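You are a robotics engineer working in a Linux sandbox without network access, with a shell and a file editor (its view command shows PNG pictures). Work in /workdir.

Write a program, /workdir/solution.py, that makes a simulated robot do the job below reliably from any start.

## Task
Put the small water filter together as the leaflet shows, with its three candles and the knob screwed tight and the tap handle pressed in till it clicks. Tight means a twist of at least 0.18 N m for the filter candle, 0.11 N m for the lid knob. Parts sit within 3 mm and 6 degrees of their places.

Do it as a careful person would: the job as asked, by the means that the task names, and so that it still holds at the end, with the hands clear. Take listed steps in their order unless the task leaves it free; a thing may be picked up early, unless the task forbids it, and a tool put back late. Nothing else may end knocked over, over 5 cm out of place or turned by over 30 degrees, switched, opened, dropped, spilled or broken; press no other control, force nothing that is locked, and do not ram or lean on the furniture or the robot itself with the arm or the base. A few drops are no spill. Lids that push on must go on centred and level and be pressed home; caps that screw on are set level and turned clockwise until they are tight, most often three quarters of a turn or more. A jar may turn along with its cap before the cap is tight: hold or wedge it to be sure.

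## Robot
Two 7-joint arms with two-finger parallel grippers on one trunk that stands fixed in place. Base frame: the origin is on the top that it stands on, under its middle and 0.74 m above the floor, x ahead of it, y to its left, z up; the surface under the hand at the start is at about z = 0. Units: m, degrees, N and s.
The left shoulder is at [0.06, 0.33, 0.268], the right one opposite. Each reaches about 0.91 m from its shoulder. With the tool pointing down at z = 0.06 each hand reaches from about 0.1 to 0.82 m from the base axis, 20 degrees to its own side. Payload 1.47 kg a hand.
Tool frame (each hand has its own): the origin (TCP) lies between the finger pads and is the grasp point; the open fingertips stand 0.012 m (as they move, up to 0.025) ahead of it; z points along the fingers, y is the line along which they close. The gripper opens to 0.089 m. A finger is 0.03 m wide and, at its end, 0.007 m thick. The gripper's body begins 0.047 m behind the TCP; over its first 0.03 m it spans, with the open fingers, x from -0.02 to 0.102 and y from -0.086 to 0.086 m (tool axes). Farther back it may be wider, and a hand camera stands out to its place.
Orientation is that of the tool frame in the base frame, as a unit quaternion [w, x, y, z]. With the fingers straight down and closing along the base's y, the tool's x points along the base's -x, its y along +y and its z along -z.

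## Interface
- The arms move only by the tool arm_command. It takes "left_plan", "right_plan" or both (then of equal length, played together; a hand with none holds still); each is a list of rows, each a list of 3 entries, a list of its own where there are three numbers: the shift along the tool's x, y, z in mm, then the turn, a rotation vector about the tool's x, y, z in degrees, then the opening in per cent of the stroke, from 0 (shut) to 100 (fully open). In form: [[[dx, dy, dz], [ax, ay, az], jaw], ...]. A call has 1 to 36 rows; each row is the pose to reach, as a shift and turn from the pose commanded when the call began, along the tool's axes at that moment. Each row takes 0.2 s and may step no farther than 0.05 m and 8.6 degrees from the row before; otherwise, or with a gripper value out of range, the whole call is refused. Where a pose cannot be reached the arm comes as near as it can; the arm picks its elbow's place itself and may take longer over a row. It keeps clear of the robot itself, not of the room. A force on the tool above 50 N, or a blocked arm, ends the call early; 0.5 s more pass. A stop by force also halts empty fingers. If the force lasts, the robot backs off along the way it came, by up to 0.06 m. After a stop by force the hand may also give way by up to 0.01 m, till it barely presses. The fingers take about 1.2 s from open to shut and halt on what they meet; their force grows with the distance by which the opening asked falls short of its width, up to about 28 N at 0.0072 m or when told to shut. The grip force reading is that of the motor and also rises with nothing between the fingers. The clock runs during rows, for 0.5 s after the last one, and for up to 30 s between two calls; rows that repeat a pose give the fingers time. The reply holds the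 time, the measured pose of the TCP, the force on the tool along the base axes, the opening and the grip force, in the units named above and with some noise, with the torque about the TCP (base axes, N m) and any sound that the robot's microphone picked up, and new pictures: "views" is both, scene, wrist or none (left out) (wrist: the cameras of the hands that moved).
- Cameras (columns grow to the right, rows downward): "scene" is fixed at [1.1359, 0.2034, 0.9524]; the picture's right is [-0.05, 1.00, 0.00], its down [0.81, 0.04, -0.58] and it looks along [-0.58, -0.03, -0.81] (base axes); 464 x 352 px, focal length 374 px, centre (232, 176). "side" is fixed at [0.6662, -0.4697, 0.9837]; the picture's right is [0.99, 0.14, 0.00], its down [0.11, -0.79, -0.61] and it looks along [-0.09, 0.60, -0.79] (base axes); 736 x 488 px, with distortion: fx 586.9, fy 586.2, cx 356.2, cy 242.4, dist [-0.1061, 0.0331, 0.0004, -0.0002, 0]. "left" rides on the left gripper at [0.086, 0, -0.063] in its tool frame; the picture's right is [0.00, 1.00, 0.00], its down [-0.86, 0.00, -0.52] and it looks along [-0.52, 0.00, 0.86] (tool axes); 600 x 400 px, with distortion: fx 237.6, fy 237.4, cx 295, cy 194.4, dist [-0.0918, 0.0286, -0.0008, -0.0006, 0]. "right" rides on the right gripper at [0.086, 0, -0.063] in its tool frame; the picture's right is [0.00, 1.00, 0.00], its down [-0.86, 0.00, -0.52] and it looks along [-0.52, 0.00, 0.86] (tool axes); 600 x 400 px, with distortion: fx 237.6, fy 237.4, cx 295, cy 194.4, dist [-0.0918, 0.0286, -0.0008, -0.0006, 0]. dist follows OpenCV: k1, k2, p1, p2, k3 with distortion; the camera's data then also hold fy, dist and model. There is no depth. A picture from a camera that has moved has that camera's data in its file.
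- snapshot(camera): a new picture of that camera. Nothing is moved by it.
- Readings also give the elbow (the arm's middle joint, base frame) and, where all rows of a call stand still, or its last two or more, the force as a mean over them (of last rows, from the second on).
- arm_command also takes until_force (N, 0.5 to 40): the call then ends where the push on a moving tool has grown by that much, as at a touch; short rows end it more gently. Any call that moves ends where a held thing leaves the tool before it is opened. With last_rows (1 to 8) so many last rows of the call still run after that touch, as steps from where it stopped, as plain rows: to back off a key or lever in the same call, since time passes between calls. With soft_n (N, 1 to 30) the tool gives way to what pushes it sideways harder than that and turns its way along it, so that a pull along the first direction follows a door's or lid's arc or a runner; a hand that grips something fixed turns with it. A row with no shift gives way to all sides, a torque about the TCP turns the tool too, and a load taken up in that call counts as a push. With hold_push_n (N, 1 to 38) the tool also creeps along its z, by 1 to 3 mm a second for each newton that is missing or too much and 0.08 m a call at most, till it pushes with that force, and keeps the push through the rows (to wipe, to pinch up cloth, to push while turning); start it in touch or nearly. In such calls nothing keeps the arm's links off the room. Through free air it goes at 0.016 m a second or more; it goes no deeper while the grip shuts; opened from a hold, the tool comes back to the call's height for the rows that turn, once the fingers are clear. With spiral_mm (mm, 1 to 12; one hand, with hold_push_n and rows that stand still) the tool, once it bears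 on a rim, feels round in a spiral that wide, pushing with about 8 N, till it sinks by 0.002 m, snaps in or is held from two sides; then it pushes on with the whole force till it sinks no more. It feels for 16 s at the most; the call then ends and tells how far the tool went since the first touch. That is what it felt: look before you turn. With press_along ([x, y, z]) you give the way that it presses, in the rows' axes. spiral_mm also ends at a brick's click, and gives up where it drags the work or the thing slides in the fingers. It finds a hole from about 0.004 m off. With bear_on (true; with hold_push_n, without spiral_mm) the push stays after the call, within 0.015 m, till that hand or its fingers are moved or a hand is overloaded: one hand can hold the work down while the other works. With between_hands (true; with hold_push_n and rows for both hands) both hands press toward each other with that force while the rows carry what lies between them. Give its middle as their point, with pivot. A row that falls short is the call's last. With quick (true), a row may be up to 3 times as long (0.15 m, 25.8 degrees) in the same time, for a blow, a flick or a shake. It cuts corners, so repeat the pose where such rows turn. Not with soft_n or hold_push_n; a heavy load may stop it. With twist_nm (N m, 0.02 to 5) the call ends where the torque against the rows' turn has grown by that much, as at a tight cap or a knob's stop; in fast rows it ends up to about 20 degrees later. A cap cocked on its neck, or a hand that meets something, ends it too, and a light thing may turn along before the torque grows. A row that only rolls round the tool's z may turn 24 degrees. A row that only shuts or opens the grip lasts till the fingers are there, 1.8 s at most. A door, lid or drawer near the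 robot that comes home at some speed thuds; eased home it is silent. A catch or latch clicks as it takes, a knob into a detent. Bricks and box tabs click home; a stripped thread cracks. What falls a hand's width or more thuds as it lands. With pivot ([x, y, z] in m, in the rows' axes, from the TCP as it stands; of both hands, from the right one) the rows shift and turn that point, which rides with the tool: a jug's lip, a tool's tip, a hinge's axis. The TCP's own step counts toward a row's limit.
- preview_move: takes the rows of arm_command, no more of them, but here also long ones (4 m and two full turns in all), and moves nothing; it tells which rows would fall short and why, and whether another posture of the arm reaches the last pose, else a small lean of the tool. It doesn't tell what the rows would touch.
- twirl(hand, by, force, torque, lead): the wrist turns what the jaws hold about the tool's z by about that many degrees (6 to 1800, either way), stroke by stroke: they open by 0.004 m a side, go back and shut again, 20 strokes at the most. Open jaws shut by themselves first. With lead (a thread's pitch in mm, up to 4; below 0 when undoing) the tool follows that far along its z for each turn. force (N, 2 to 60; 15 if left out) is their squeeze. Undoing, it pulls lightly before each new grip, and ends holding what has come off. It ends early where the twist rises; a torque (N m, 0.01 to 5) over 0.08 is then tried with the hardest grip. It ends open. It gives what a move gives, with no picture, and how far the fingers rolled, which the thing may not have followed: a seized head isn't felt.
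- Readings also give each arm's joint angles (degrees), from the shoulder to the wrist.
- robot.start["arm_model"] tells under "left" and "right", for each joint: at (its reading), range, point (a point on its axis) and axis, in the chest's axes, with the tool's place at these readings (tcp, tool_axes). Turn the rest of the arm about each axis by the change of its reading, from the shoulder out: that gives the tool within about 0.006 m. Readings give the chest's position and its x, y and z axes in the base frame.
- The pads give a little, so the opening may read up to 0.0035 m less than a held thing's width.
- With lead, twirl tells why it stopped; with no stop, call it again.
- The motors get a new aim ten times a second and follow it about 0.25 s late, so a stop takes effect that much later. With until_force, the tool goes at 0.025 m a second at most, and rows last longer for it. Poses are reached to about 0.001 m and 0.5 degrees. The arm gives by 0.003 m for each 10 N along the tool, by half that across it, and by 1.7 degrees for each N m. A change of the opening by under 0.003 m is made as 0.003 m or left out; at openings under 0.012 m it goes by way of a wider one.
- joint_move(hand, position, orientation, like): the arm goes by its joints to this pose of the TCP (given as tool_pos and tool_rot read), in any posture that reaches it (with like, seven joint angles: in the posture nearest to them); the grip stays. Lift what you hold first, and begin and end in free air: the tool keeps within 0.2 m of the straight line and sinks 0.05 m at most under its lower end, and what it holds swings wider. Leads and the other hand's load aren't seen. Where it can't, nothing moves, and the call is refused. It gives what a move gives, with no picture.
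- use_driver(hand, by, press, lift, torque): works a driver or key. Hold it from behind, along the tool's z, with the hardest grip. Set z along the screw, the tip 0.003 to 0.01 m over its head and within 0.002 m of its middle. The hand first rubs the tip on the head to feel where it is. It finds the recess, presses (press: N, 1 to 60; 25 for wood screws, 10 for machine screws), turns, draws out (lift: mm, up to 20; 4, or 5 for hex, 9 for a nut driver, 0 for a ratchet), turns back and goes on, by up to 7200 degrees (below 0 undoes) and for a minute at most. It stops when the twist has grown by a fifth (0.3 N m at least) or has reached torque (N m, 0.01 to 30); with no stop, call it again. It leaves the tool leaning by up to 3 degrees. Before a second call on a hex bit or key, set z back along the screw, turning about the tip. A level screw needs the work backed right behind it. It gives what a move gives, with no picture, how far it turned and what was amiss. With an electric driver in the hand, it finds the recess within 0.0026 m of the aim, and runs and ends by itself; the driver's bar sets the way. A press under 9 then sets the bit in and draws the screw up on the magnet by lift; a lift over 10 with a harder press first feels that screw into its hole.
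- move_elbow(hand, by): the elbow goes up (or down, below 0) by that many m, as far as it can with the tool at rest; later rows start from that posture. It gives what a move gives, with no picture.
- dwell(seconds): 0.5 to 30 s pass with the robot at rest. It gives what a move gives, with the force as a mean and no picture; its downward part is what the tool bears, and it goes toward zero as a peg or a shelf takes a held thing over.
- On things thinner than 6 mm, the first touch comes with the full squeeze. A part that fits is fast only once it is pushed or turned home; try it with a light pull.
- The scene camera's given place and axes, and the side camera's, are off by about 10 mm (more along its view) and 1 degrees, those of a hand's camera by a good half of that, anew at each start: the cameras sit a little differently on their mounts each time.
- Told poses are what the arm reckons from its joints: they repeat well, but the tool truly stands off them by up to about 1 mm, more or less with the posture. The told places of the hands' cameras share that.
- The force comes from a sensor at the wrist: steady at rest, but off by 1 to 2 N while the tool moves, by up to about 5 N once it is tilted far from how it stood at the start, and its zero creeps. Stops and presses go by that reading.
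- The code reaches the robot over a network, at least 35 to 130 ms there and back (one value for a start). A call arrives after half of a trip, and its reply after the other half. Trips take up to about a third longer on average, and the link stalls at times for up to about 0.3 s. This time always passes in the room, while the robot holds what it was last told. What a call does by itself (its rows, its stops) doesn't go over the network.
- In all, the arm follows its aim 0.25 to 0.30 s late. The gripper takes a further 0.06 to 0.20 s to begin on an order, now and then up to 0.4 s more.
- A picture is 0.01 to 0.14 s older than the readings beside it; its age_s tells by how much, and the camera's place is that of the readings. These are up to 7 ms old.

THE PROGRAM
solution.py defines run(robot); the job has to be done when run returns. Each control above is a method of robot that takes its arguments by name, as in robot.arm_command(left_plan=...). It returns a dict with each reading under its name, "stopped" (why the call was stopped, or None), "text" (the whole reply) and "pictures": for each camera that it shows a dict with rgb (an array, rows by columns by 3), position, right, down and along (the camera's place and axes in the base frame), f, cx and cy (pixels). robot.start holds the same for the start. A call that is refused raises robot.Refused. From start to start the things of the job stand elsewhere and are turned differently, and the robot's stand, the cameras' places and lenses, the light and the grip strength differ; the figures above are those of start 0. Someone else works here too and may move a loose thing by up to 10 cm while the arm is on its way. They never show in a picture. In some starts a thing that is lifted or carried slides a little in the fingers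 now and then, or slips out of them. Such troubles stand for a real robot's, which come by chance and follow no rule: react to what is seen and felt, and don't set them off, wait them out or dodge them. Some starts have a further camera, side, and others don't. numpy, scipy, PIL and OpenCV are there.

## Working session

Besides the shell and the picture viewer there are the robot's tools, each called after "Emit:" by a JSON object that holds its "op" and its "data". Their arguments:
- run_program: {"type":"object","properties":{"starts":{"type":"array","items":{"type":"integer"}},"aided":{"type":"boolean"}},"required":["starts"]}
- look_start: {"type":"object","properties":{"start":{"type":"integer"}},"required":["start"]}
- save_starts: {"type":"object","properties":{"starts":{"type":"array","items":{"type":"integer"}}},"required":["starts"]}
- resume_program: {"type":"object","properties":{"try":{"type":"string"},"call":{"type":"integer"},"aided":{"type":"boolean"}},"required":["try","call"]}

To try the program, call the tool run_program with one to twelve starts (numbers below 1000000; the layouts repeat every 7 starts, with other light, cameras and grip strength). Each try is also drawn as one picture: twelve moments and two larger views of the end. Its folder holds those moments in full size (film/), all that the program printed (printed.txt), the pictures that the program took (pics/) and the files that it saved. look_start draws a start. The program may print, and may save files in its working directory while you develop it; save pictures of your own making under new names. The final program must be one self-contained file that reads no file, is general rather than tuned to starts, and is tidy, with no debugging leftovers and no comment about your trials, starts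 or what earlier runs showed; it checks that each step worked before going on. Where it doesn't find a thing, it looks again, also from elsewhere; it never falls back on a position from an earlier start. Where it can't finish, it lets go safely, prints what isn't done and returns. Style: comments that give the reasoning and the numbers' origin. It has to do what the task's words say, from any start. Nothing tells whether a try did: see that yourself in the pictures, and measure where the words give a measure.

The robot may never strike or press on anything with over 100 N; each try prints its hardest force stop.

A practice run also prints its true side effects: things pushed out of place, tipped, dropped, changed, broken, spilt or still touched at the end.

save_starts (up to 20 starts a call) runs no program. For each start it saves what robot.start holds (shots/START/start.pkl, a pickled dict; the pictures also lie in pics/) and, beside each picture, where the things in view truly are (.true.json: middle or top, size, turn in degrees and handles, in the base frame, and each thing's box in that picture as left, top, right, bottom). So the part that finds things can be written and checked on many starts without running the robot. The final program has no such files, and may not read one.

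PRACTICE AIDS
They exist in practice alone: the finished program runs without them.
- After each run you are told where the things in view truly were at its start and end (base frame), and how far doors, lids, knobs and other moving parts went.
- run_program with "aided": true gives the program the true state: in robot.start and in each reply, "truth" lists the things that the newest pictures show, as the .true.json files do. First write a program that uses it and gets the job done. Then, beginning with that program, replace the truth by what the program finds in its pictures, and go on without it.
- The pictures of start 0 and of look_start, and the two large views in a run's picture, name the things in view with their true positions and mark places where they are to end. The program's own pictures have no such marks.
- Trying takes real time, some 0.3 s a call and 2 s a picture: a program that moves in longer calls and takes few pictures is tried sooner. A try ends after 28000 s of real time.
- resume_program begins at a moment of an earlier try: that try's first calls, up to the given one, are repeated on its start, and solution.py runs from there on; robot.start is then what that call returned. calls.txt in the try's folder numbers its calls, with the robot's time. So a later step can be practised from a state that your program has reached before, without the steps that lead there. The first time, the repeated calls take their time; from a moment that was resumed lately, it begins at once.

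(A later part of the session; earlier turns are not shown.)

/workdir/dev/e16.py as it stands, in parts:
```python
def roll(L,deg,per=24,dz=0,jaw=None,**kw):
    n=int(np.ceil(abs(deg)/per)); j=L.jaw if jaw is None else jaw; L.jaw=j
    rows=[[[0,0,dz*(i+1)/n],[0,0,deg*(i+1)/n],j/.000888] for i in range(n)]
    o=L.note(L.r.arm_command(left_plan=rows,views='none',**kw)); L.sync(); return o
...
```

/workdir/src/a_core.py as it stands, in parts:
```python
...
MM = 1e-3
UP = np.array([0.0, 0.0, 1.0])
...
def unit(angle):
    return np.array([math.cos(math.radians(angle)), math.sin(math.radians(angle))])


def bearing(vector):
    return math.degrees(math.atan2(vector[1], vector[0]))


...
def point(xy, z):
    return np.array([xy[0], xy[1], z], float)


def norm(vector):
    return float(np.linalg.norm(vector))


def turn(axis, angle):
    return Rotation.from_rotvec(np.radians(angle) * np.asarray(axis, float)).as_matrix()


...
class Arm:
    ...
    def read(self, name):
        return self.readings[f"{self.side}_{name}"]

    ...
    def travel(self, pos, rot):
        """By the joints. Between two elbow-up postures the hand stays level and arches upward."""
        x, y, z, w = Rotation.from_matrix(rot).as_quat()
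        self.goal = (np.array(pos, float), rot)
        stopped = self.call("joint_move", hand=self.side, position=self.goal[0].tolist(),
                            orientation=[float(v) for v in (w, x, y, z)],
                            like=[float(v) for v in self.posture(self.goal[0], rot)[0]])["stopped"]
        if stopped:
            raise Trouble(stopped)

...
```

View /workdir/tmp/a.png

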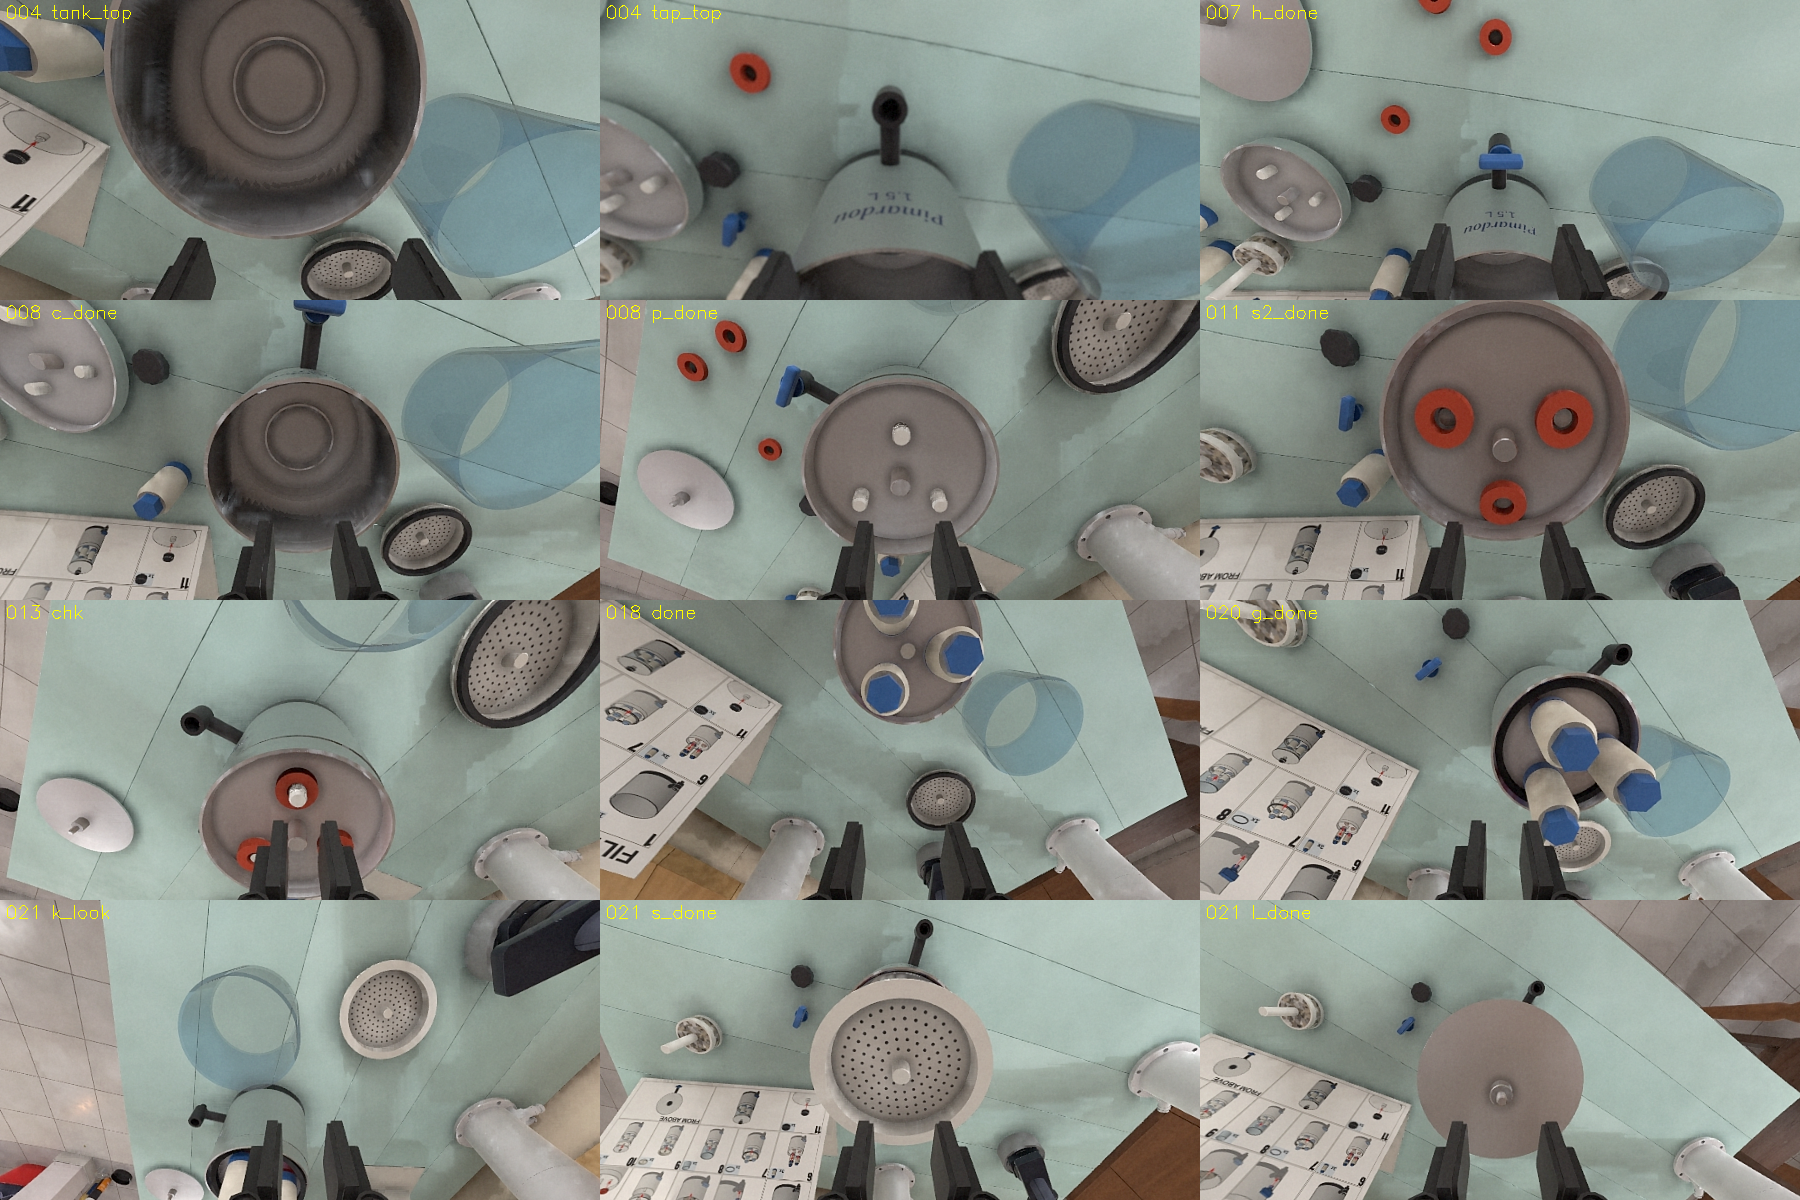

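```bash
cd /workdir; cat > src/b_vision.py <<'E'


# ---------------------------------------------------------------------------------------------
# Pictures of the left hand camera
# ---------------------------------------------------------------------------------------------

CAMERA_AT = (0.086, 0.063)      # ahead of the TCP along the tool's x, and above it
FINGER_ROW = 225                # below this picture row the fingers may be in view


class Eye:
    """What has to be learnt about the camera: its true mounting, and the table's colour in it."""

    def __init__(self):
        self.mount = np.zeros(6)    # shift along the camera's own axes, and turn about them in radians
        self.table = np.ones(3)

    def learn_table(self, pictures):
        """The table is the one large surface that is greener than it is red."""
        pixels = np.concatenate([cv2.blur(p["rgb"], (5, 5))[:FINGER_ROW:4, ::4].reshape(-1, 3) for p in pictures])
        pixels = pixels[pixels[:, 1] > 40].astype(float)
        redness = np.log((pixels[:, 0] + 3) / (pixels[:, 1] + 3))
        split = np.percentile(redness, [15, 85]).mean()
        self.table = np.median(pixels[redness < split], axis=0)


def ramp(value, low, high):
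    return np.clip((value - low) / (high - low), 0, 1)


class View:
    """One picture, with layers that tell its colours apart, measured against the table's colour."""

    def __init__(self, picture, eye):
        self.picture, self.eye = picture, eye
        self.told = Rotation.from_matrix(np.stack([picture[k] for k in ("right", "down", "along")], 1)).as_matrix()
        rgb = cv2.GaussianBlur(picture["rgb"].astype(np.float32), (0, 0), 0.8)
        r, g, b = np.moveaxis((rgb + 3) / (eye.table + 3).astype(np.float32), -1, 0)
        red, blue, light = np.log(r / g), np.log(b / g), np.log(g)
        # Against the table, grey things have a log red of 0.2 and black ones a log light of -1.5;
        # seals have a red of 1.2; hard blue plastic has a blue of 0.55, the clear chamber one of 0.08.
        black = ramp(light, -0.9, -1.2) * ramp(red, 0.7, 0.5) * ramp(blue, 0.35, 0.25)
        tint = ramp(blue - red, 0.05, 0.11) * ramp(blue, 0.35, 0.25)
        grey = ramp(red, 0.06, 0.12) * ramp(red, 0.7, 0.5) * ramp(blue, 0.35, 0.25)
        self.layers = {
            "table": ramp(red, 0.12, 0.06) * ramp(blue - red, 0.11, 0.05) * (1 - black),
            "grey": np.maximum(grey, black), "pale": grey * (1 - black), "black": black, "tint": tint,
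            "red": ramp(red, 0.5, 0.8), "blue": ramp(blue, 0.25, 0.4),
            "spot": grey * ramp(light - cv2.blur(light, (25, 25)), 0.1, 0.25),
            # Edges are traced in layers that mix linearly, so that blur doesn't move them.
            # "warm" and "cold" vanish on the table whatever the shadows on it.
            "warm": (r - g) * 4, "cold": (b - r) * 3, "light": g, "dark": -g}

    @property
    def pos(self):
        return self.picture["position"] + self.told @ self.eye.mount[:3]

    @property
    def rot(self):
        return self.told @ Rotation.from_rotvec(self.eye.mount[3:]).as_matrix()

    def project(self, points):
        p = self.picture
        q = (points - self.pos) @ self.rot
        depth = np.maximum(q[..., 2], 1e-3)
        x, y = np.clip(q[..., 0] / depth, -2, 2), np.clip(q[..., 1] / depth, -2, 2)
        k1, k2, p1, p2, k3 = p.get("dist", np.zeros(5))
        s = x * x + y * y
        gain = 1 + s * (k1 + s * (k2 + s * k3))
        return np.stack([p["cx"] + p["f"] * (x * gain + 2 * p1 * x * y + p2 * (s + 2 * x * x)),
                         p["cy"] + p.get("fy", p["f"]) * (y * gain + p1 * (s + 2 * y * y) + 2 * p2 * x * y)], -1)

    def shows(self, pixels):
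        u, v = pixels[..., 0], pixels[..., 1]
        return (u > 2) & (u < self.picture["rgb"].shape[1] - 3) & (v > 2) & (v < FINGER_ROW)

    def sample(self, layer, pixels):
        return ndimage.map_coordinates(self.layers[layer], [pixels[..., 1], pixels[..., 0]], order=1, mode="nearest")


# ---------------------------------------------------------------------------------------------
# Finding things roughly: all pictures are laid on level planes, where a thing's colours
# coincide only at its true place and height.
# ---------------------------------------------------------------------------------------------

CELL = 3 * MM
GRID = np.stack(np.meshgrid(np.arange(0.0, 0.95, CELL), np.arange(-0.45, 0.72, CELL), indexing="ij"), -1)


class Survey:
    def __init__(self, views):
        self.views, self.planes = views, {}

    def plane(self, layer, z):
        """The layer's weighted sum over all views on the plane at height z, and the weights."""
        if z not in self.planes:
            self.planes[z] = []
            for view in self.views:
                points = np.dstack([GRID, np.full(GRID.shape[:2], z)])
                pixels = view.project(points).astype(np.float32)
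                rays = points - view.pos
                steep = -rays[..., 2] / np.linalg.norm(rays, axis=-1)
                # Slanting looks count for little: in them tall things hide their neighbours.
                self.planes[z].append((pixels, (view.shows(pixels) * ramp(steep, 0.45, 1) ** 2).astype(np.float32)))
        total = sum(weight * cv2.remap(view.layers[layer], pixels, None, cv2.INTER_LINEAR)
                    for view, (pixels, weight) in zip(self.views, self.planes[z]))
        return total, sum(weight for _, weight in self.planes[z])

    def share(self, layer, inner, outer, z):
        """For every cell: how much of the ring around it, at height z, is of that colour."""
        steps = np.arange(-math.ceil(outer / CELL), math.ceil(outer / CELL) + 1) * CELL
        radius = np.hypot(*np.meshgrid(steps, steps))
        ring = ((radius >= inner) & (radius <= outer)).astype(np.float32)
        total, weight = (cv2.filter2D(m, -1, ring / ring.sum(), borderType=cv2.BORDER_CONSTANT)
                         for m in self.plane(layer, z))
        return total / (weight + 0.02)

    def score(self, marks):
        """marks: (colour, inner radius, outer radius, height, share to expect), lengths in mm."""
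        return np.prod([np.clip(self.share(layer, inner * MM, outer * MM, z * MM) / share, 0, 1.5) ** 0.3
                        * np.clip(self.share(layer, inner * MM, outer * MM, z * MM) / share, 0, 1) ** 0.7
                        for layer, inner, outer, z, share in marks], axis=0)


def cells_within(xy, radius):
    return np.linalg.norm(GRID - xy, axis=-1) < radius


def peak(score):
    """The best cell's score, and the middle of the cells around it that are nearly as good."""
    best = np.unravel_index(np.argmax(score), score.shape)
    weight = np.clip(score - 0.85 * score[best], 0, None) * cells_within(GRID[best], 0.012) + 1e-12
    return float(score[best]), (GRID * weight[..., None]).sum((0, 1)) / weight.sum()


# ---------------------------------------------------------------------------------------------
# Measuring things finely: known edges are traced in the pictures and the pose is fitted to them.
# A pose is x, y, z (of the thing's foot), its yaw, and its tilts about x and y.
# ---------------------------------------------------------------------------------------------

X, Y, Z, YAW, TILT_X, TILT_Y = range(6)


class Edge:
    """Points of an edge with level outward normals. The layer is higher inside than outside.

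    Where the wall below the edge faces the camera, the outline is that wall's foot, `wall` lower."""

    def __init__(self, points, normals, layer, wall=0.0):
        self.points, self.normals, self.layer, self.wall = np.array(points), np.array(normals), layer, wall


def circle(radius, z, layer, wall=0.0, centre=(0, 0), hole=False, arc=(0, 360)):
    """Lengths in mm. A hole's layer is higher outside its edge."""
    angles = np.radians(np.linspace(*arc, max(12, round(radius * (arc[1] - arc[0]) / 360 * 0.8)), endpoint=False))
    normals = np.stack([np.cos(angles), np.sin(angles), 0 * angles], 1)
    return Edge((point(centre, z) + radius * normals) * MM, -normals if hole else normals, layer,
                wall and wall * MM)


def polygon(corners, z, layer, wall=0.0, along=(0.25, 0.42, 0.58, 0.75)):
    corners = np.array(corners, float)
    sides = list(zip(corners, np.roll(corners, -1, axis=0)))
    return Edge([point(a + (b - a) * t, z) * MM for a, b in sides for t in along],
                [point(unit(bearing(b - a) - 90), 0) for a, b in sides for _ in along], layer, wall and wall * MM)


def pose_axes(pose):
    return turn([1, 0, 0], pose[TILT_X]) @ turn([0, 1, 0], pose[TILT_Y]) @ turn(UP, pose[YAW])


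def trace(view, edge, pose, reach):
    """Where the edge truly runs in the picture, looking up to `reach` to either side of it.

    Returns the model's points, the pixels found for them, the metres along the normal that a
    step in the picture stands for, and how many points were in view."""
    axes = pose_axes(pose)
    points, normals = edge.points.copy(), edge.normals @ axes.T
    facing = ((view.pos - pose[:3] - points @ axes.T) * normals).sum(1) > 0
    if edge.wall is None:
        points, normals = points[~facing], normals[~facing]
    else:
        points[facing, 2] -= edge.wall
    world = pose[:3] + points @ axes.T
    tangents = np.cross(axes[:, 2], normals)
    step, span = 0.2 * MM, 5
    offsets = np.arange(-round(reach / step) - span, round(reach / step) + span + 1) * step
    strip = (world[:, None, None] + offsets[:, None, None] * normals[:, None, None]
             + np.array([-1, 0, 1])[:, None] * MM * tangents[:, None, None])
    pixels = view.project(strip)
    seen = view.shows(pixels).all((1, 2))
    profile = view.sample(edge.layer, pixels).mean(2)
    drop = profile[:, :-2 * span] - profile[:, 2 * span:]
    offsets = offsets[span:-span]
    best = np.argmax(drop * np.exp(-0.4 * (offsets / reach) ** 2), axis=1)
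    rows = np.arange(len(best))
    found = seen & (best > 0) & (best < len(offsets) - 1) & (drop[rows, best] > 0.06)
    # The middle of the slope's top part is steadier than its highest sample.
    top = np.clip(drop - 0.6 * drop[rows, best][:, None], 0, None) * (abs(offsets - offsets[best][:, None]) < 1.5 * MM)
    offset = (top * offsets).sum(1) / (top.sum(1) + 1e-9)
    at = view.project(world + offset[:, None] * normals)
    run = view.project(world + offset[:, None] * normals + MM * tangents) - at
    across = np.stack([run[:, 1], -run[:, 0]], 1)
    gauge = ((view.project(world + (offset[:, None] + MM) * normals) - at) * across).sum(1)
    return points[found], at[found], across[found] * (MM / gauge[found])[:, None], int(seen.sum())


def fit(views, things, free, reaches=(6, 3, 2), eye=None):
    """Fit the `free` entries of the poses of things = [(edges, pose)], and the eye's mounting if given.

    Returns the poses and, for each, the least share of any edge's points that lie on the model."""
    poses = np.array([pose for _, pose in things], float)
    edges = [(k, edge) for k, (outline, _) in enumerate(things) for edge in outline]
    free, scale = list(free), np.array([MM, MM, MM, 1, 1, 1])
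    for reach in reaches:
        traces = [(n, k, view, *trace(view, edge, poses[k], reach * MM))
                  for n, (k, edge) in enumerate(edges) for view in views]
        first, mount = poses.copy(), eye and eye.mount.copy()

        def misses(x):
            # Blur and bevels make an edge seem a little wider or narrower all round: x[n] allows for it.
            shifts = x[len(edges):len(edges) + len(things) * len(free)].reshape(len(things), -1)
            poses[:, free] = first[:, free] + shifts * scale[free]
            if eye:
                eye.mount = mount + x[-6:] * np.repeat([MM, 0.005], 3)
            frames = [pose_axes(pose).T for pose in poses]
            return [((view.project(poses[k, :3] + points @ frames[k]) - at) * gauge).sum(1) / MM + x[n]
                    for n, k, view, points, at, gauge, _ in traces]

        count = len(edges) + len(things) * len(free) + (6 if eye else 0)
        pull = np.where(np.arange(count) < len(edges), 0.5, 0.01)
        x = least_squares(lambda x: np.concatenate(misses(x) + [pull * x]), np.zeros(count),
                          loss="cauchy", f_scale=reach / 8, diff_step=None, max_nfev=30).x
        result = misses(x)
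    hits, seen = np.zeros(len(edges)), np.zeros(len(edges))
    for (n, *_, in_view), miss in zip(traces, result):
        hits[n] += (abs(miss) < 0.7).sum() * (abs(x[n]) < 1.5)
        seen[n] += in_view
    shares = hits / np.maximum(seen, 6)
    return poses, [min(s for (k, _), s in zip(edges, shares) if k == thing) for thing in range(len(things))]
E
cat > dev/vt.py <<'E'
import glob,pickle,time,sys
exec(open('/workdir/src/a_core.py').read()+open('/workdir/src/b_vision.py').read())
np.set_printoptions(precision=2,suppress=True,linewidth=200)
def load(f): return pickle.load(open(f,'rb'))
def truth(d):
    T={}
    for f in glob.glob(f'/workdir/runs/{d}/*.pkl'):
        for t in load(f)['truth'] or []: T[(t['name'],tuple(t['centre']))]=t
    return list(T.values())
def redraw(view,things,P,half,out=400):
    u=view.project(np.array(P,float)); s=out/(2*half); M=np.array([[s,0,out/2-s*u[0]],[0,s,out/2-s*u[1]]])
    im=cv2.warpAffine(view.picture['rgb'][...,::-1],M,(out,out),flags=cv2.INTER_CUBIC); im=np.clip(255*(im/255.)**0.8*1.2,0,255).astype('uint8')
    for outline,pose in things:
        for e in outline:
            pts,at,g,n=trace(view,e,np.array(pose,float),2*MM)
            for q in at*s+M[:,2]: cv2.circle(im,(int(q[0]*16),int(q[1]*16)),28,(255,0,255),-1,cv2.LINE_AA,4)
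            if len(pts):
              for q in view.project(pose[:3]+pts@pose_axes(pose).T)*s+M[:,2]: cv2.circle(im,(int(q[0]*16),int(q[1]*16)),16,(0,255,255),-1,cv2.LINE_AA,4)
    return im
def mosaic(ims,cols,f='/workdir/tmp/a.png'):
    ims=list(ims)
    while len(ims)%cols: ims.append(ims[0]*0)
    cv2.imwrite(f,np.vstack([np.hstack(ims[i:i+cols]) for i in range(0,len(ims),cols)]))
E
cat > dev/v1.py <<'E'
exec(open('/workdir/dev/vt.py').read())
SEAL=[circle(15,8,'warm',8)]
MARKS={'seal':[('red',7,13,8,.8),('table',21,27,0,.8)]}
out={}
for s in range(1,8):
    d=f'025_start{s}'; T=truth(d); t0=time.time()
    ps=[load(f'/workdir/runs/{d}/s{k}.pkl')['pic'] for k in range(10)]; cs=[load(f'/workdir/runs/{d}/c{k}.pkl')['pic'] for k in range(6)]
    eye=Eye(); eye.learn_table(ps); vs=[View(p,eye) for p in ps]; cv=[View(p,eye) for p in cs]
    sc=Survey([vs[4]]).score(MARKS['seal']); seals=[]; q=[]
    for k in range(4):
        a,xy=peak(sc); sc[cells_within(xy,.025)]=0; q.append(a); seals.append(xy)
    things=[(SEAL,[*xy,0,0,0,0]) for xy in seals[:3]]
    P,sh=fit(vs+cv,things,(X,Y),(14,9,5,2.5,2),eye)
    tr=np.array([t['centre'][:2] for t in T if 'seal' in t['name']])
    print(s,eye.table,np.array(q),eye.mount[:3]*1000,np.degrees(eye.mount[3:]),np.array(sh),np.array([(p[:2]-tr[np.argmin(np.linalg.norm(tr-p[:2],axis=1))])*1000 for p in P]).ravel(),round(time.time()-t0,1))
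    out[s]=(eye.table,eye.mount)
    E=[]
    for v in cv+vs:
        e=[]
        for p in P:
            Q,h=fit([v],[(SEAL,p)],(X,Y),(3,2))
            if h[0]>.6: e.append((Q[0,:2]-p[:2])*1000)
        if e: E.append(np.mean(e,0))
    print('   ',np.array(E).ravel())
pickle.dump(out,open('/workdir/dev/cal25.pkl','wb'))
E
python3 dev/v1.py
```

```text
1 [ 96. 112. 106.] [1.12 1.11 1.1  0.14] [ 6.44 -1.23 -3.65] [ 0.61 -0.25 -0.17] [1. 1. 1.] [ 2.12 -0.72  1.64 -0.98  1.92 -0.83] 4.0
    [-0.18 -0.04  0.03 -0.08 -0.24 -0.07  0.   -0.2   0.04  0.01  0.04  0.15  0.49 -0.42  0.02  0.1   0.02 -0.14  0.24 -0.02  0.26 -0.02 -0.07 -0.    0.15 -0.19]
2 [ 97. 109. 105.] [1.12 1.12 1.11 0.09] [5.67 0.01 2.43] [-0.09 -0.13 -0.07] [1.   0.99 0.99] [ 0.44  0.52  1.47  0.13  0.5  -0.28] 3.8
    [-0.22  0.08 -0.05 -0.22 -0.08 -0.12 -0.18 -0.1  -0.28  0.03  0.   -0.1   0.18  0.72  0.09  0.27  0.21  0.38  0.46 -0.11  0.03 -0.21  0.49 -0.18]
3 [ 92. 109. 106.] [1.12 1.1  1.1  0.08] [-1.74  3.97 -3.59] [-0.12 -0.14 -0.54] [0.99 1.   1.  ] [-1.59 -0.31 -1.01 -0.06 -1.01 -0.23] 3.5
    [-0.08  0.04 -0.18 -0.14 -0.1  -0.2  -0.01 -0.04 -0.05 -0.07 -0.1   0.12  0.24  0.04  0.38 -0.07 -0.04 -0.15  0.28  0.33 -0.04 -0.11  0.07 -0.13  0.16 -0.01]
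4 [108. 128. 123.] [1.13 1.12 1.1  0.1 ] [ 0.22  4.14 -2.35] [0.21 0.03 0.27] [0.99 0.99 0.99] [ 1.41 -0.93  1.65 -1.09  1.55 -0.67] 2.7
    [ 0.16  0.04 -0.05 -0.04 -0.47 -0.07  0.02 -0.13 -0.22 -0.13 -0.08 -0.07  0.17 -0.53  0.16  0.11  0.16 -0.13  0.11  0.18  0.23 -0.19  0.01 -0.01  0.43 -0.31]
5 [ 91. 106. 102.] [1.12 1.12 1.11 0.11] [-2.98 -2.42 -3.52] [-0.05  0.5   0.41] [0.97 1.   1.  ] [ 2.05 -0.73  2.3  -0.69  1.76 -0.72] 2.9
    [ 0.05 -0.33  0.2  -0.32 -0.12 -0.05  0.11 -0.45 -0.2   0.08  0.12 -0.06  1.32 -0.88 -0.04  0.84  0.2   0.04  0.16  0.29  0.05  0.01  0.01 -0.07  0.21 -0.41]
6 [102. 119. 116.] [1.12 1.11 1.08 0.1 ] [ 4.01 -1.89 -4.26] [-0.29 -0.07 -0.28] [0.99 1.   0.98] [-0.31  1.14 -0.78  0.2  -0.99  0.67] 2.9
    [ 0.13 -0.11  0.06 -0.08  0.03 -0.01  0.08  0.25 -0.29 -0.19  0.44 -0.08  0.22 -0.47  0.65 -0.24 -0.24 -0.23  0.32  0.6  -0.16  0.04 -0.25 -0.31 -0.16  0.41]
7 [ 95. 112. 111.] [1.12 1.12 1.11 0.1 ] [ 3.36  5.68 -1.27] [ 0.45 -0.24  0.27] [0.97 0.95 0.96] [ 1.24  0.66  1.47 -0.19  1.52  0.32] 2.4
    [ 0.32 -0.47 -0.01  0.19  0.08 -0.31 -0.11  0.17 -0.23 -0.19 -0.13 -0.04  0.68 -1.15  0.41 -0.05  0.02 -0.29  0.37  1.01 -0.03  0.01  0.08 -0.19  0.4   0.15]
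```

```bash
cd /workdir; cat > src/c_parts.py <<'E'


# ---------------------------------------------------------------------------------------------
# The parts. Their sizes, in mm, were measured in calibrated pictures.
# ---------------------------------------------------------------------------------------------

TAP_OUT = 117.5     # from the tank's axis to the tap's bore
STUD_OUT = 36       # from the plate's middle to each of its three studs
STUDS = [STUD_OUT * unit(angle) for angle in (0, 120, 240)]
HEXAGON = [14 * unit(angle) for angle in range(-30, 330, 60)]


class Kind:
    """radius, height: its bulk. marks: see Survey.score. outline: its edges. period: the turn after
    which it looks the same, if its yaw matters."""

    def __init__(self, name, radius, height, marks, outline, period=None, count=1):
        self.name, self.radius, self.height = name, radius * MM, height * MM
        self.marks, self.outline, self.period, self.count = marks, outline, period, count


TANK = Kind("tank", 72, 135, [("grey", 0, 66, 135, 0.9), ("grey", 58, 68, 135, 0.9), ("table", 77, 86, 135, 0.6)],
            [circle(72, 135, "warm"), circle(11.3, 62, "dark", None, (TAP_OUT, 0), arc=(-130, 140))], 360)
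CHAMBER = Kind("chamber", 67.5, 115, [("tint", 60, 66, 15, 0.7), ("tint", 60, 66, 100, 0.7), ("table", 72, 80, 100, 0.5)],
               [circle(67.5, 115, "cold", 115)])
STRAINER = Kind("strainer", 70, 24, [("grey", 0, 66, 24, 0.9), ("pale", 0, 45, 8, 0.8), ("table", 76, 85, 24, 0.7)],
                [circle(70, 24, "warm", None)])
GASKET = Kind("gasket", 67, 9, [("black", 61, 66, 8, 0.6)], [circle(67, 9, "dark", 9), circle(59.5, 9, "dark", 9, hole=True)])
PLATE = Kind("plate", 72, 34, [("pale", 0, 66, 24, 0.9), ("spot", 31, 41, 24, 0.1), ("table", 77, 86, 24, 0.7)],
             [circle(72, 30, "warm")] + [circle(6, 30, "light", None, stud) for stud in STUDS], 120)
LID = Kind("lid", 72, 44, [("pale", 0, 66, 8, 0.9), ("pale", 60, 69, 8, 0.9), ("table", 77, 86, 8, 0.7)],
           [circle(72, 12, "warm", 3)])
CARTRIDGE = Kind("cartridge", 32, 97, [("grey", 0, 29, 35, 0.85), ("pale", 0, 5, 86, 0.85), ("table", 40, 48, 24, 0.6)],
                 [circle(32, 35, "warm", 35)])
CANDLE = Kind("candle", 20, 86, [("blue", 0, 10, 86, 0.85), ("pale", 0, 12, 35, 0.4), ("table", 27, 34, 86, 0.4)],
              [circle(20, 72, "warm", None), polygon(HEXAGON, 86, "cold", 14)], 60, 3)
SEAL = Kind("seal", 15, 8, [("red", 7, 13, 8, 0.8), ("table", 21, 27, 0, 0.6)], [circle(15, 8, "warm", 8)], count=3)
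KNOB = Kind("knob", 17, 22, [("black", 0, 13, 15, 0.85), ("table", 24, 30, 15, 0.5)], [circle(16.7, 22, "dark", 22)])
HANDLE = Kind("handle", 19, 36, [("blue", 0, 6, 24, 0.8), ("table", 23, 29, 24, 0.7)],
              [polygon([(19, -5), (19, 5), (-19, 5), (-19, -5)], 36, "cold", 16, (0.1, 0.17, 0.83, 0.9))], 180)
E
cat > dev/v2.py <<'E'
exec(open('/workdir/dev/vt.py').read()); exec(open('/workdir/src/c_parts.py').read())
cal=load('/workdir/dev/cal25.pkl')
KS=[TANK,CHAMBER,GASKET,STRAINER,PLATE,LID,CARTRIDGE,CANDLE,SEAL,KNOB,HANDLE]
NM={'tank':'filter tank','lid':'filter lid','plate':'plate','candle':'filter candle'}
use=[int(a) for a in sys.argv[1]]
for s in range(1,8):
    d=f'025_start{s}'; T=truth(d); t0=time.time(); eye=Eye(); eye.table,eye.mount=cal[s]
    vs=[View(load(f'/workdir/runs/{d}/s{k}.pkl')['pic'],eye) for k in use]; S=Survey(vs); line=f'{s} '; ims=[]
    for K in KS:
        marks=K.marks if K is not GASKET else [("black",61,66,33,.6)]
        sc=S.score(marks); ims.append(cv2.resize(np.clip(sc*200,0,255).astype('uint8'),None,fx=1,fy=1)); tr=[np.array(t['centre'][:2])-(unit(t['yaw']-90)*.029 if K is TANK else 0) for t in T if t['name'].endswith(NM.get(K.name,K.name))]
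        line+=K.name[:5]
        for c in tr:
            a,xy=peak(sc*cells_within(c,.02)); line+=' %.2f/%.0f'%(a,norm(xy-c)*1000); sc[cells_within(c,max(.03,K.radius))]=0
        a,xy=peak(sc); near=min(T,key=lambda t:norm(t['centre'][:2]-xy)); line+=' (%.2f %s) '%(a,near['name'][-5:] if norm(near['centre'][:2]-xy)<.06 else np.round(xy,2))
    print(line,round(time.time()-t0,1))
E
python3 dev/v2.py 0123456789;python3 dev/v2.py 134689
```

```text
1 tank 1.20/3 (1.00 [0.85 0.13]) chamb 0.97/2 (0.28 [ 0.19 -0.17]) gaske 1.12/4 (0.58 [0.78 0.65]) strai 1.19/4 (1.21 plate) plate 1.28/2 (1.09 asket) lid 1.18/4 (1.07 plate) cartr 1.24/3 (1.09 [0.1  0.29]) candl 1.33/3 1.27/3 1.33/2 (0.11 andle) seal 1.19/2 1.19/2 1.18/2 (0.02  seal) knob 1.18/2 (0.79 [0.76 0.57]) handl 1.14/3 (0.76 andle)  3.9
2 tank 1.20/2 (0.90 [0.32 0.36]) chamb 0.97/1 (0.37 [ 0.17 -0.16]) gaske 1.08/4 (0.56 [0.78 0.65]) strai 1.20/3 (1.21 plate) plate 1.29/2 (1.11 asket) lid 1.18/3 (1.07 plate) cartr 1.23/2 (1.09 [0.1  0.28]) candl 1.33/2 1.32/2 1.31/2 (0.23 andle) seal 1.17/1 1.18/1 1.18/1 (0.03  seal) knob 1.18/2 (0.80 [ 0.48 -0.01]) handl 1.06/4 (0.65 andle)  2.8
3 tank 1.19/1 (0.89 [0.32 0.38]) chamb 1.01/3 (0.27 [ 0.41 -0.22]) gaske 1.06/2 (0.54 [0.78 0.65]) strai 1.22/1 (1.21 plate) plate 1.29/1 (1.17 asket) lid 1.18/0 (1.07 plate) cartr 1.22/3 (1.09 [0.1  0.28]) candl 1.33/2 1.26/4 1.31/3 (0.09 andle) seal 1.19/1 1.19/1 1.19/2 (0.03  seal) knob 1.18/1 (0.81  tank) handl 1.16/1 (0.76 andle)  2.6
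4 tank 1.19/3 (0.87 [0.3 0.4]) chamb 0.99/2 (0.18 [ 0.41 -0.17]) gaske 1.08/4 (0.58 [0.78 0.65]) strai 1.21/3 (1.22 plate) plate 1.29/1 (1.16 asket) lid 1.18/3 (1.08 plate) cartr 1.22/2 (1.09 [0.1  0.28]) candl 1.27/3 1.33/3 1.33/0 (0.06 plate) seal 1.18/1 1.18/1 1.19/1 (0.02  seal) knob 1.18/1 (0.80 [0.52 0.02]) handl 1.12/2 (0.72 andle)  2.6
5 tank 1.19/3 (0.87 [0.31 0.38]) chamb 1.02/2 (0.22 [ 0.35 -0.19]) gaske 1.11/4 (0.60 [0.78 0.64]) strai 1.20/5 (1.21 plate) plate 1.28/2 (1.10 asket) lid 1.18/3 (1.07 plate) cartr 1.23/4 (1.09 [0.1  0.28]) candl 1.33/4 1.33/3 1.23/2 (0.07 andle) seal 1.18/2 1.18/2 1.19/2 (0.02  seal) knob 1.18/2 (0.78 [0.52 0.03]) handl 1.14/2 (0.65 andle)  2.7
6 tank 1.20/1 (0.97 [0.84 0.13]) chamb 1.08/2 (0.43 [ 0.16 -0.14]) gaske 1.08/2 (0.52 [0.77 0.64]) strai 1.19/0 (1.21 plate) plate 1.29/1 (1.11 asket) lid 1.18/1 (1.05 plate) cartr 1.24/0 (1.07 [0.33 0.31]) candl 1.33/3 1.31/1 1.32/2 (0.11 andle) seal 1.18/1 1.16/1 1.18/2 (0.04  seal) knob 1.18/3 (0.83 [ 0.47 -0.01]) handl 1.14/2 (0.62 andle)  2.8
7 tank 1.20/2 (0.84 [0.8  0.49]) chamb 0.92/1 (0.16 [ 0.4  -0.13]) gaske 1.09/4 (0.58 [0.78 0.66]) strai 1.19/4 (1.21 plate) plate 1.28/2 (1.13 asket) lid 1.18/3 (1.06 plate) cartr 1.24/2 (1.08 [0.1  0.28]) candl 1.33/4 1.33/2 1.33/1 (0.28 andle) seal 1.18/2 1.19/2 1.18/2 (0.04 [0.19 0.39]) knob 1.18/2 (0.78 [0.51 0.04]) handl 1.17/2 (0.61 andle)  3.6
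1 tank 1.19/3 (1.00 [0.85 0.13]) chamb 1.09/1 (0.33 [ 0.23 -0.09]) gaske 1.11/6 (0.51 [0.02 0.05]) strai 1.19/4 (1.21 plate) plate 1.28/2 (1.10 asket) lid 1.18/4 (1.06 plate) cartr 1.23/4 (1.08 [0.1  0.29]) candl 1.33/4 1.30/2 1.22/3 (0.10 andle) seal 1.18/2 1.19/2 1.19/2 (0.03  seal) knob 1.18/2 (0.74  tank) handl 1.15/3 (1.08 [0.77 0.48])  3.0
2 tank 1.19/3 (0.85 [ 0.72 -0.08]) chamb 1.14/2 (0.39 [ 0.2 -0.1]) gaske 1.09/5 (0.43 [0.05 0.07]) strai 1.21/5 (1.21 plate) plate 1.28/2 (1.15 asket) lid 1.17/3 (1.06 plate) cartr 1.22/3 (1.07 [0.1  0.28]) candl 1.33/3 1.32/2 1.33/2 (0.09 andle) seal 1.17/2 1.17/1 1.18/1 (0.03  seal) knob 1.18/2 (0.84 [ 0.48 -0.01]) handl 1.13/4 (1.10 [0.77 0.46])  2.7
3 tank 1.19/2 (0.85 [ 0.73 -0.07]) chamb 0.91/4 (0.22 [ 0.33 -0.26]) gaske 1.05/3 (0.40 [ 0.45 -0.44]) strai 1.21/1 (1.21 plate) plate 1.28/1 (1.19 asket) lid 1.18/0 (1.06 plate) cartr 1.22/3 (1.07 [0.1  0.28]) candl 1.33/2 1.29/3 1.19/7 (0.10 andle) seal 1.18/1 1.19/1 1.19/2 (0.03  seal) knob 1.18/1 (0.70  tank) handl 1.16/1 (1.01 andle)  2.7
4 tank 1.19/2 (0.83 [ 0.73 -0.08]) chamb 1.04/1 (0.15 [ 0.36 -0.18]) gaske 1.09/4 (0.46 [ 0.45 -0.44]) strai 1.21/3 (1.21 plate) plate 1.29/1 (1.16 asket) lid 1.18/2 (1.07 plate) cartr 1.20/2 (1.07 [0.1  0.28]) candl 1.29/3 1.33/3 1.33/1 (0.08 [0.66 0.36]) seal 1.18/1 1.19/1 1.19/1 (0.02  seal) knob 1.18/1 (0.70  tank) handl 1.13/4 (0.63 andle)  2.6
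5 tank 1.19/3 (0.84 [0.86 0.13]) chamb 1.09/1 (0.27 [ 0.26 -0.1 ]) gaske 1.12/6 (0.47 [0.02 0.07]) strai 1.20/5 (1.21 plate) plate 1.28/2 (1.13 asket) lid 1.17/3 (1.06 plate) cartr 1.22/4 (1.08 [0.1  0.28]) candl 1.33/4 1.32/3 0.71/9 (0.07 andle) seal 1.18/2 1.19/2 1.18/2 (0.03  seal) knob 1.18/2 (0.76 [0.51 0.02]) handl 1.14/3 (1.15 andle)  2.7
6 tank 1.19/1 (1.00 [0.84 0.12]) chamb 1.12/3 (0.59 [ 0.16 -0.14]) gaske 1.10/4 (0.62 [0.84 0.46]) strai 1.20/2 (1.21 plate) plate 1.28/1 (1.15 asket) lid 1.18/1 (1.05 plate) cartr 1.23/1 (1.04 [0.11 0.29]) candl 1.33/2 1.33/1 1.25/5 (0.08  seal) seal 1.17/1 1.17/2 1.18/2 (0.05  seal) knob 1.18/3 (0.96 [0.8  0.44]) handl 1.15/1 (0.82 andle)  2.8
7 tank 1.19/2 (0.84 [ 0.73 -0.07]) chamb 0.94/0 (0.17 [ 0.3  -0.03]) gaske 1.08/5 (0.45 [ 0.45 -0.44]) strai 1.20/1 (1.20 plate) plate 1.28/2 (1.14 asket) lid 1.17/3 (1.04 plate) cartr 1.23/4 (1.07 [0.09 0.28]) candl 1.33/4 1.33/2 1.28/2 (0.29 andle) seal 1.18/2 1.19/2 1.18/2 (0.05  seal) knob 1.18/2 (0.67 [ 0.   -0.04]) handl 1.18/2 (0.73 andle)  2.5
```

```bash
cd /workdir; cat > dev/v3.py <<'E'
exec(open('/workdir/dev/vt.py').read())
cal=load('/workdir/dev/cal25.pkl'); s=1; d=f'025_start{s}'; T=truth(d); eye=Eye(); eye.table,eye.mount=cal[s]
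t=[t for t in T if 'leaflet' in t['name']][0]; ims=[]
for k in (0,2,4,5,7,8):
    v=View(load(f'/workdir/runs/{d}/s{k}.pkl')['pic'],eye); im=np.clip(255*(v.picture['rgb'][...,::-1]/255.)**0.8*1.2,0,255).astype('uint8').copy()
    def line(a,b,c):
        P=np.linspace(a,b,60); 
        for q in v.project(P): cv2.circle(im,(int(q[0]),int(q[1])),1,c,-1)
    W=lambda a,b,z: point(np.array(t['centre'][:2])+unit(t['yaw'])*a+unit(t['yaw']+90)*b,z)
    for a in(-.21,.21): line(W(a,-.0965,0),W(a,.0965,0),(0,0,255)); line(W(a,-.0965,0),W(a,.0965,.265),(0,255,255))
    line(W(-.21,-.0965,0),W(.21,-.0965,0),(0,0,255)); line(W(-.21,.0965,.265),W(.21,.0965,.265),(255,0,255))
    for z in(0,.1,.2,.3):
        for a in range(0,360,6): q=v.project(point(unit(a)*.06,z)); cv2.circle(im,(int(q[0]),int(q[1])),1,(0,255,0),-1)
    ims.append(im)
mosaic(ims,3)
E
python3 dev/v3.py
```

```text
(no output)
```

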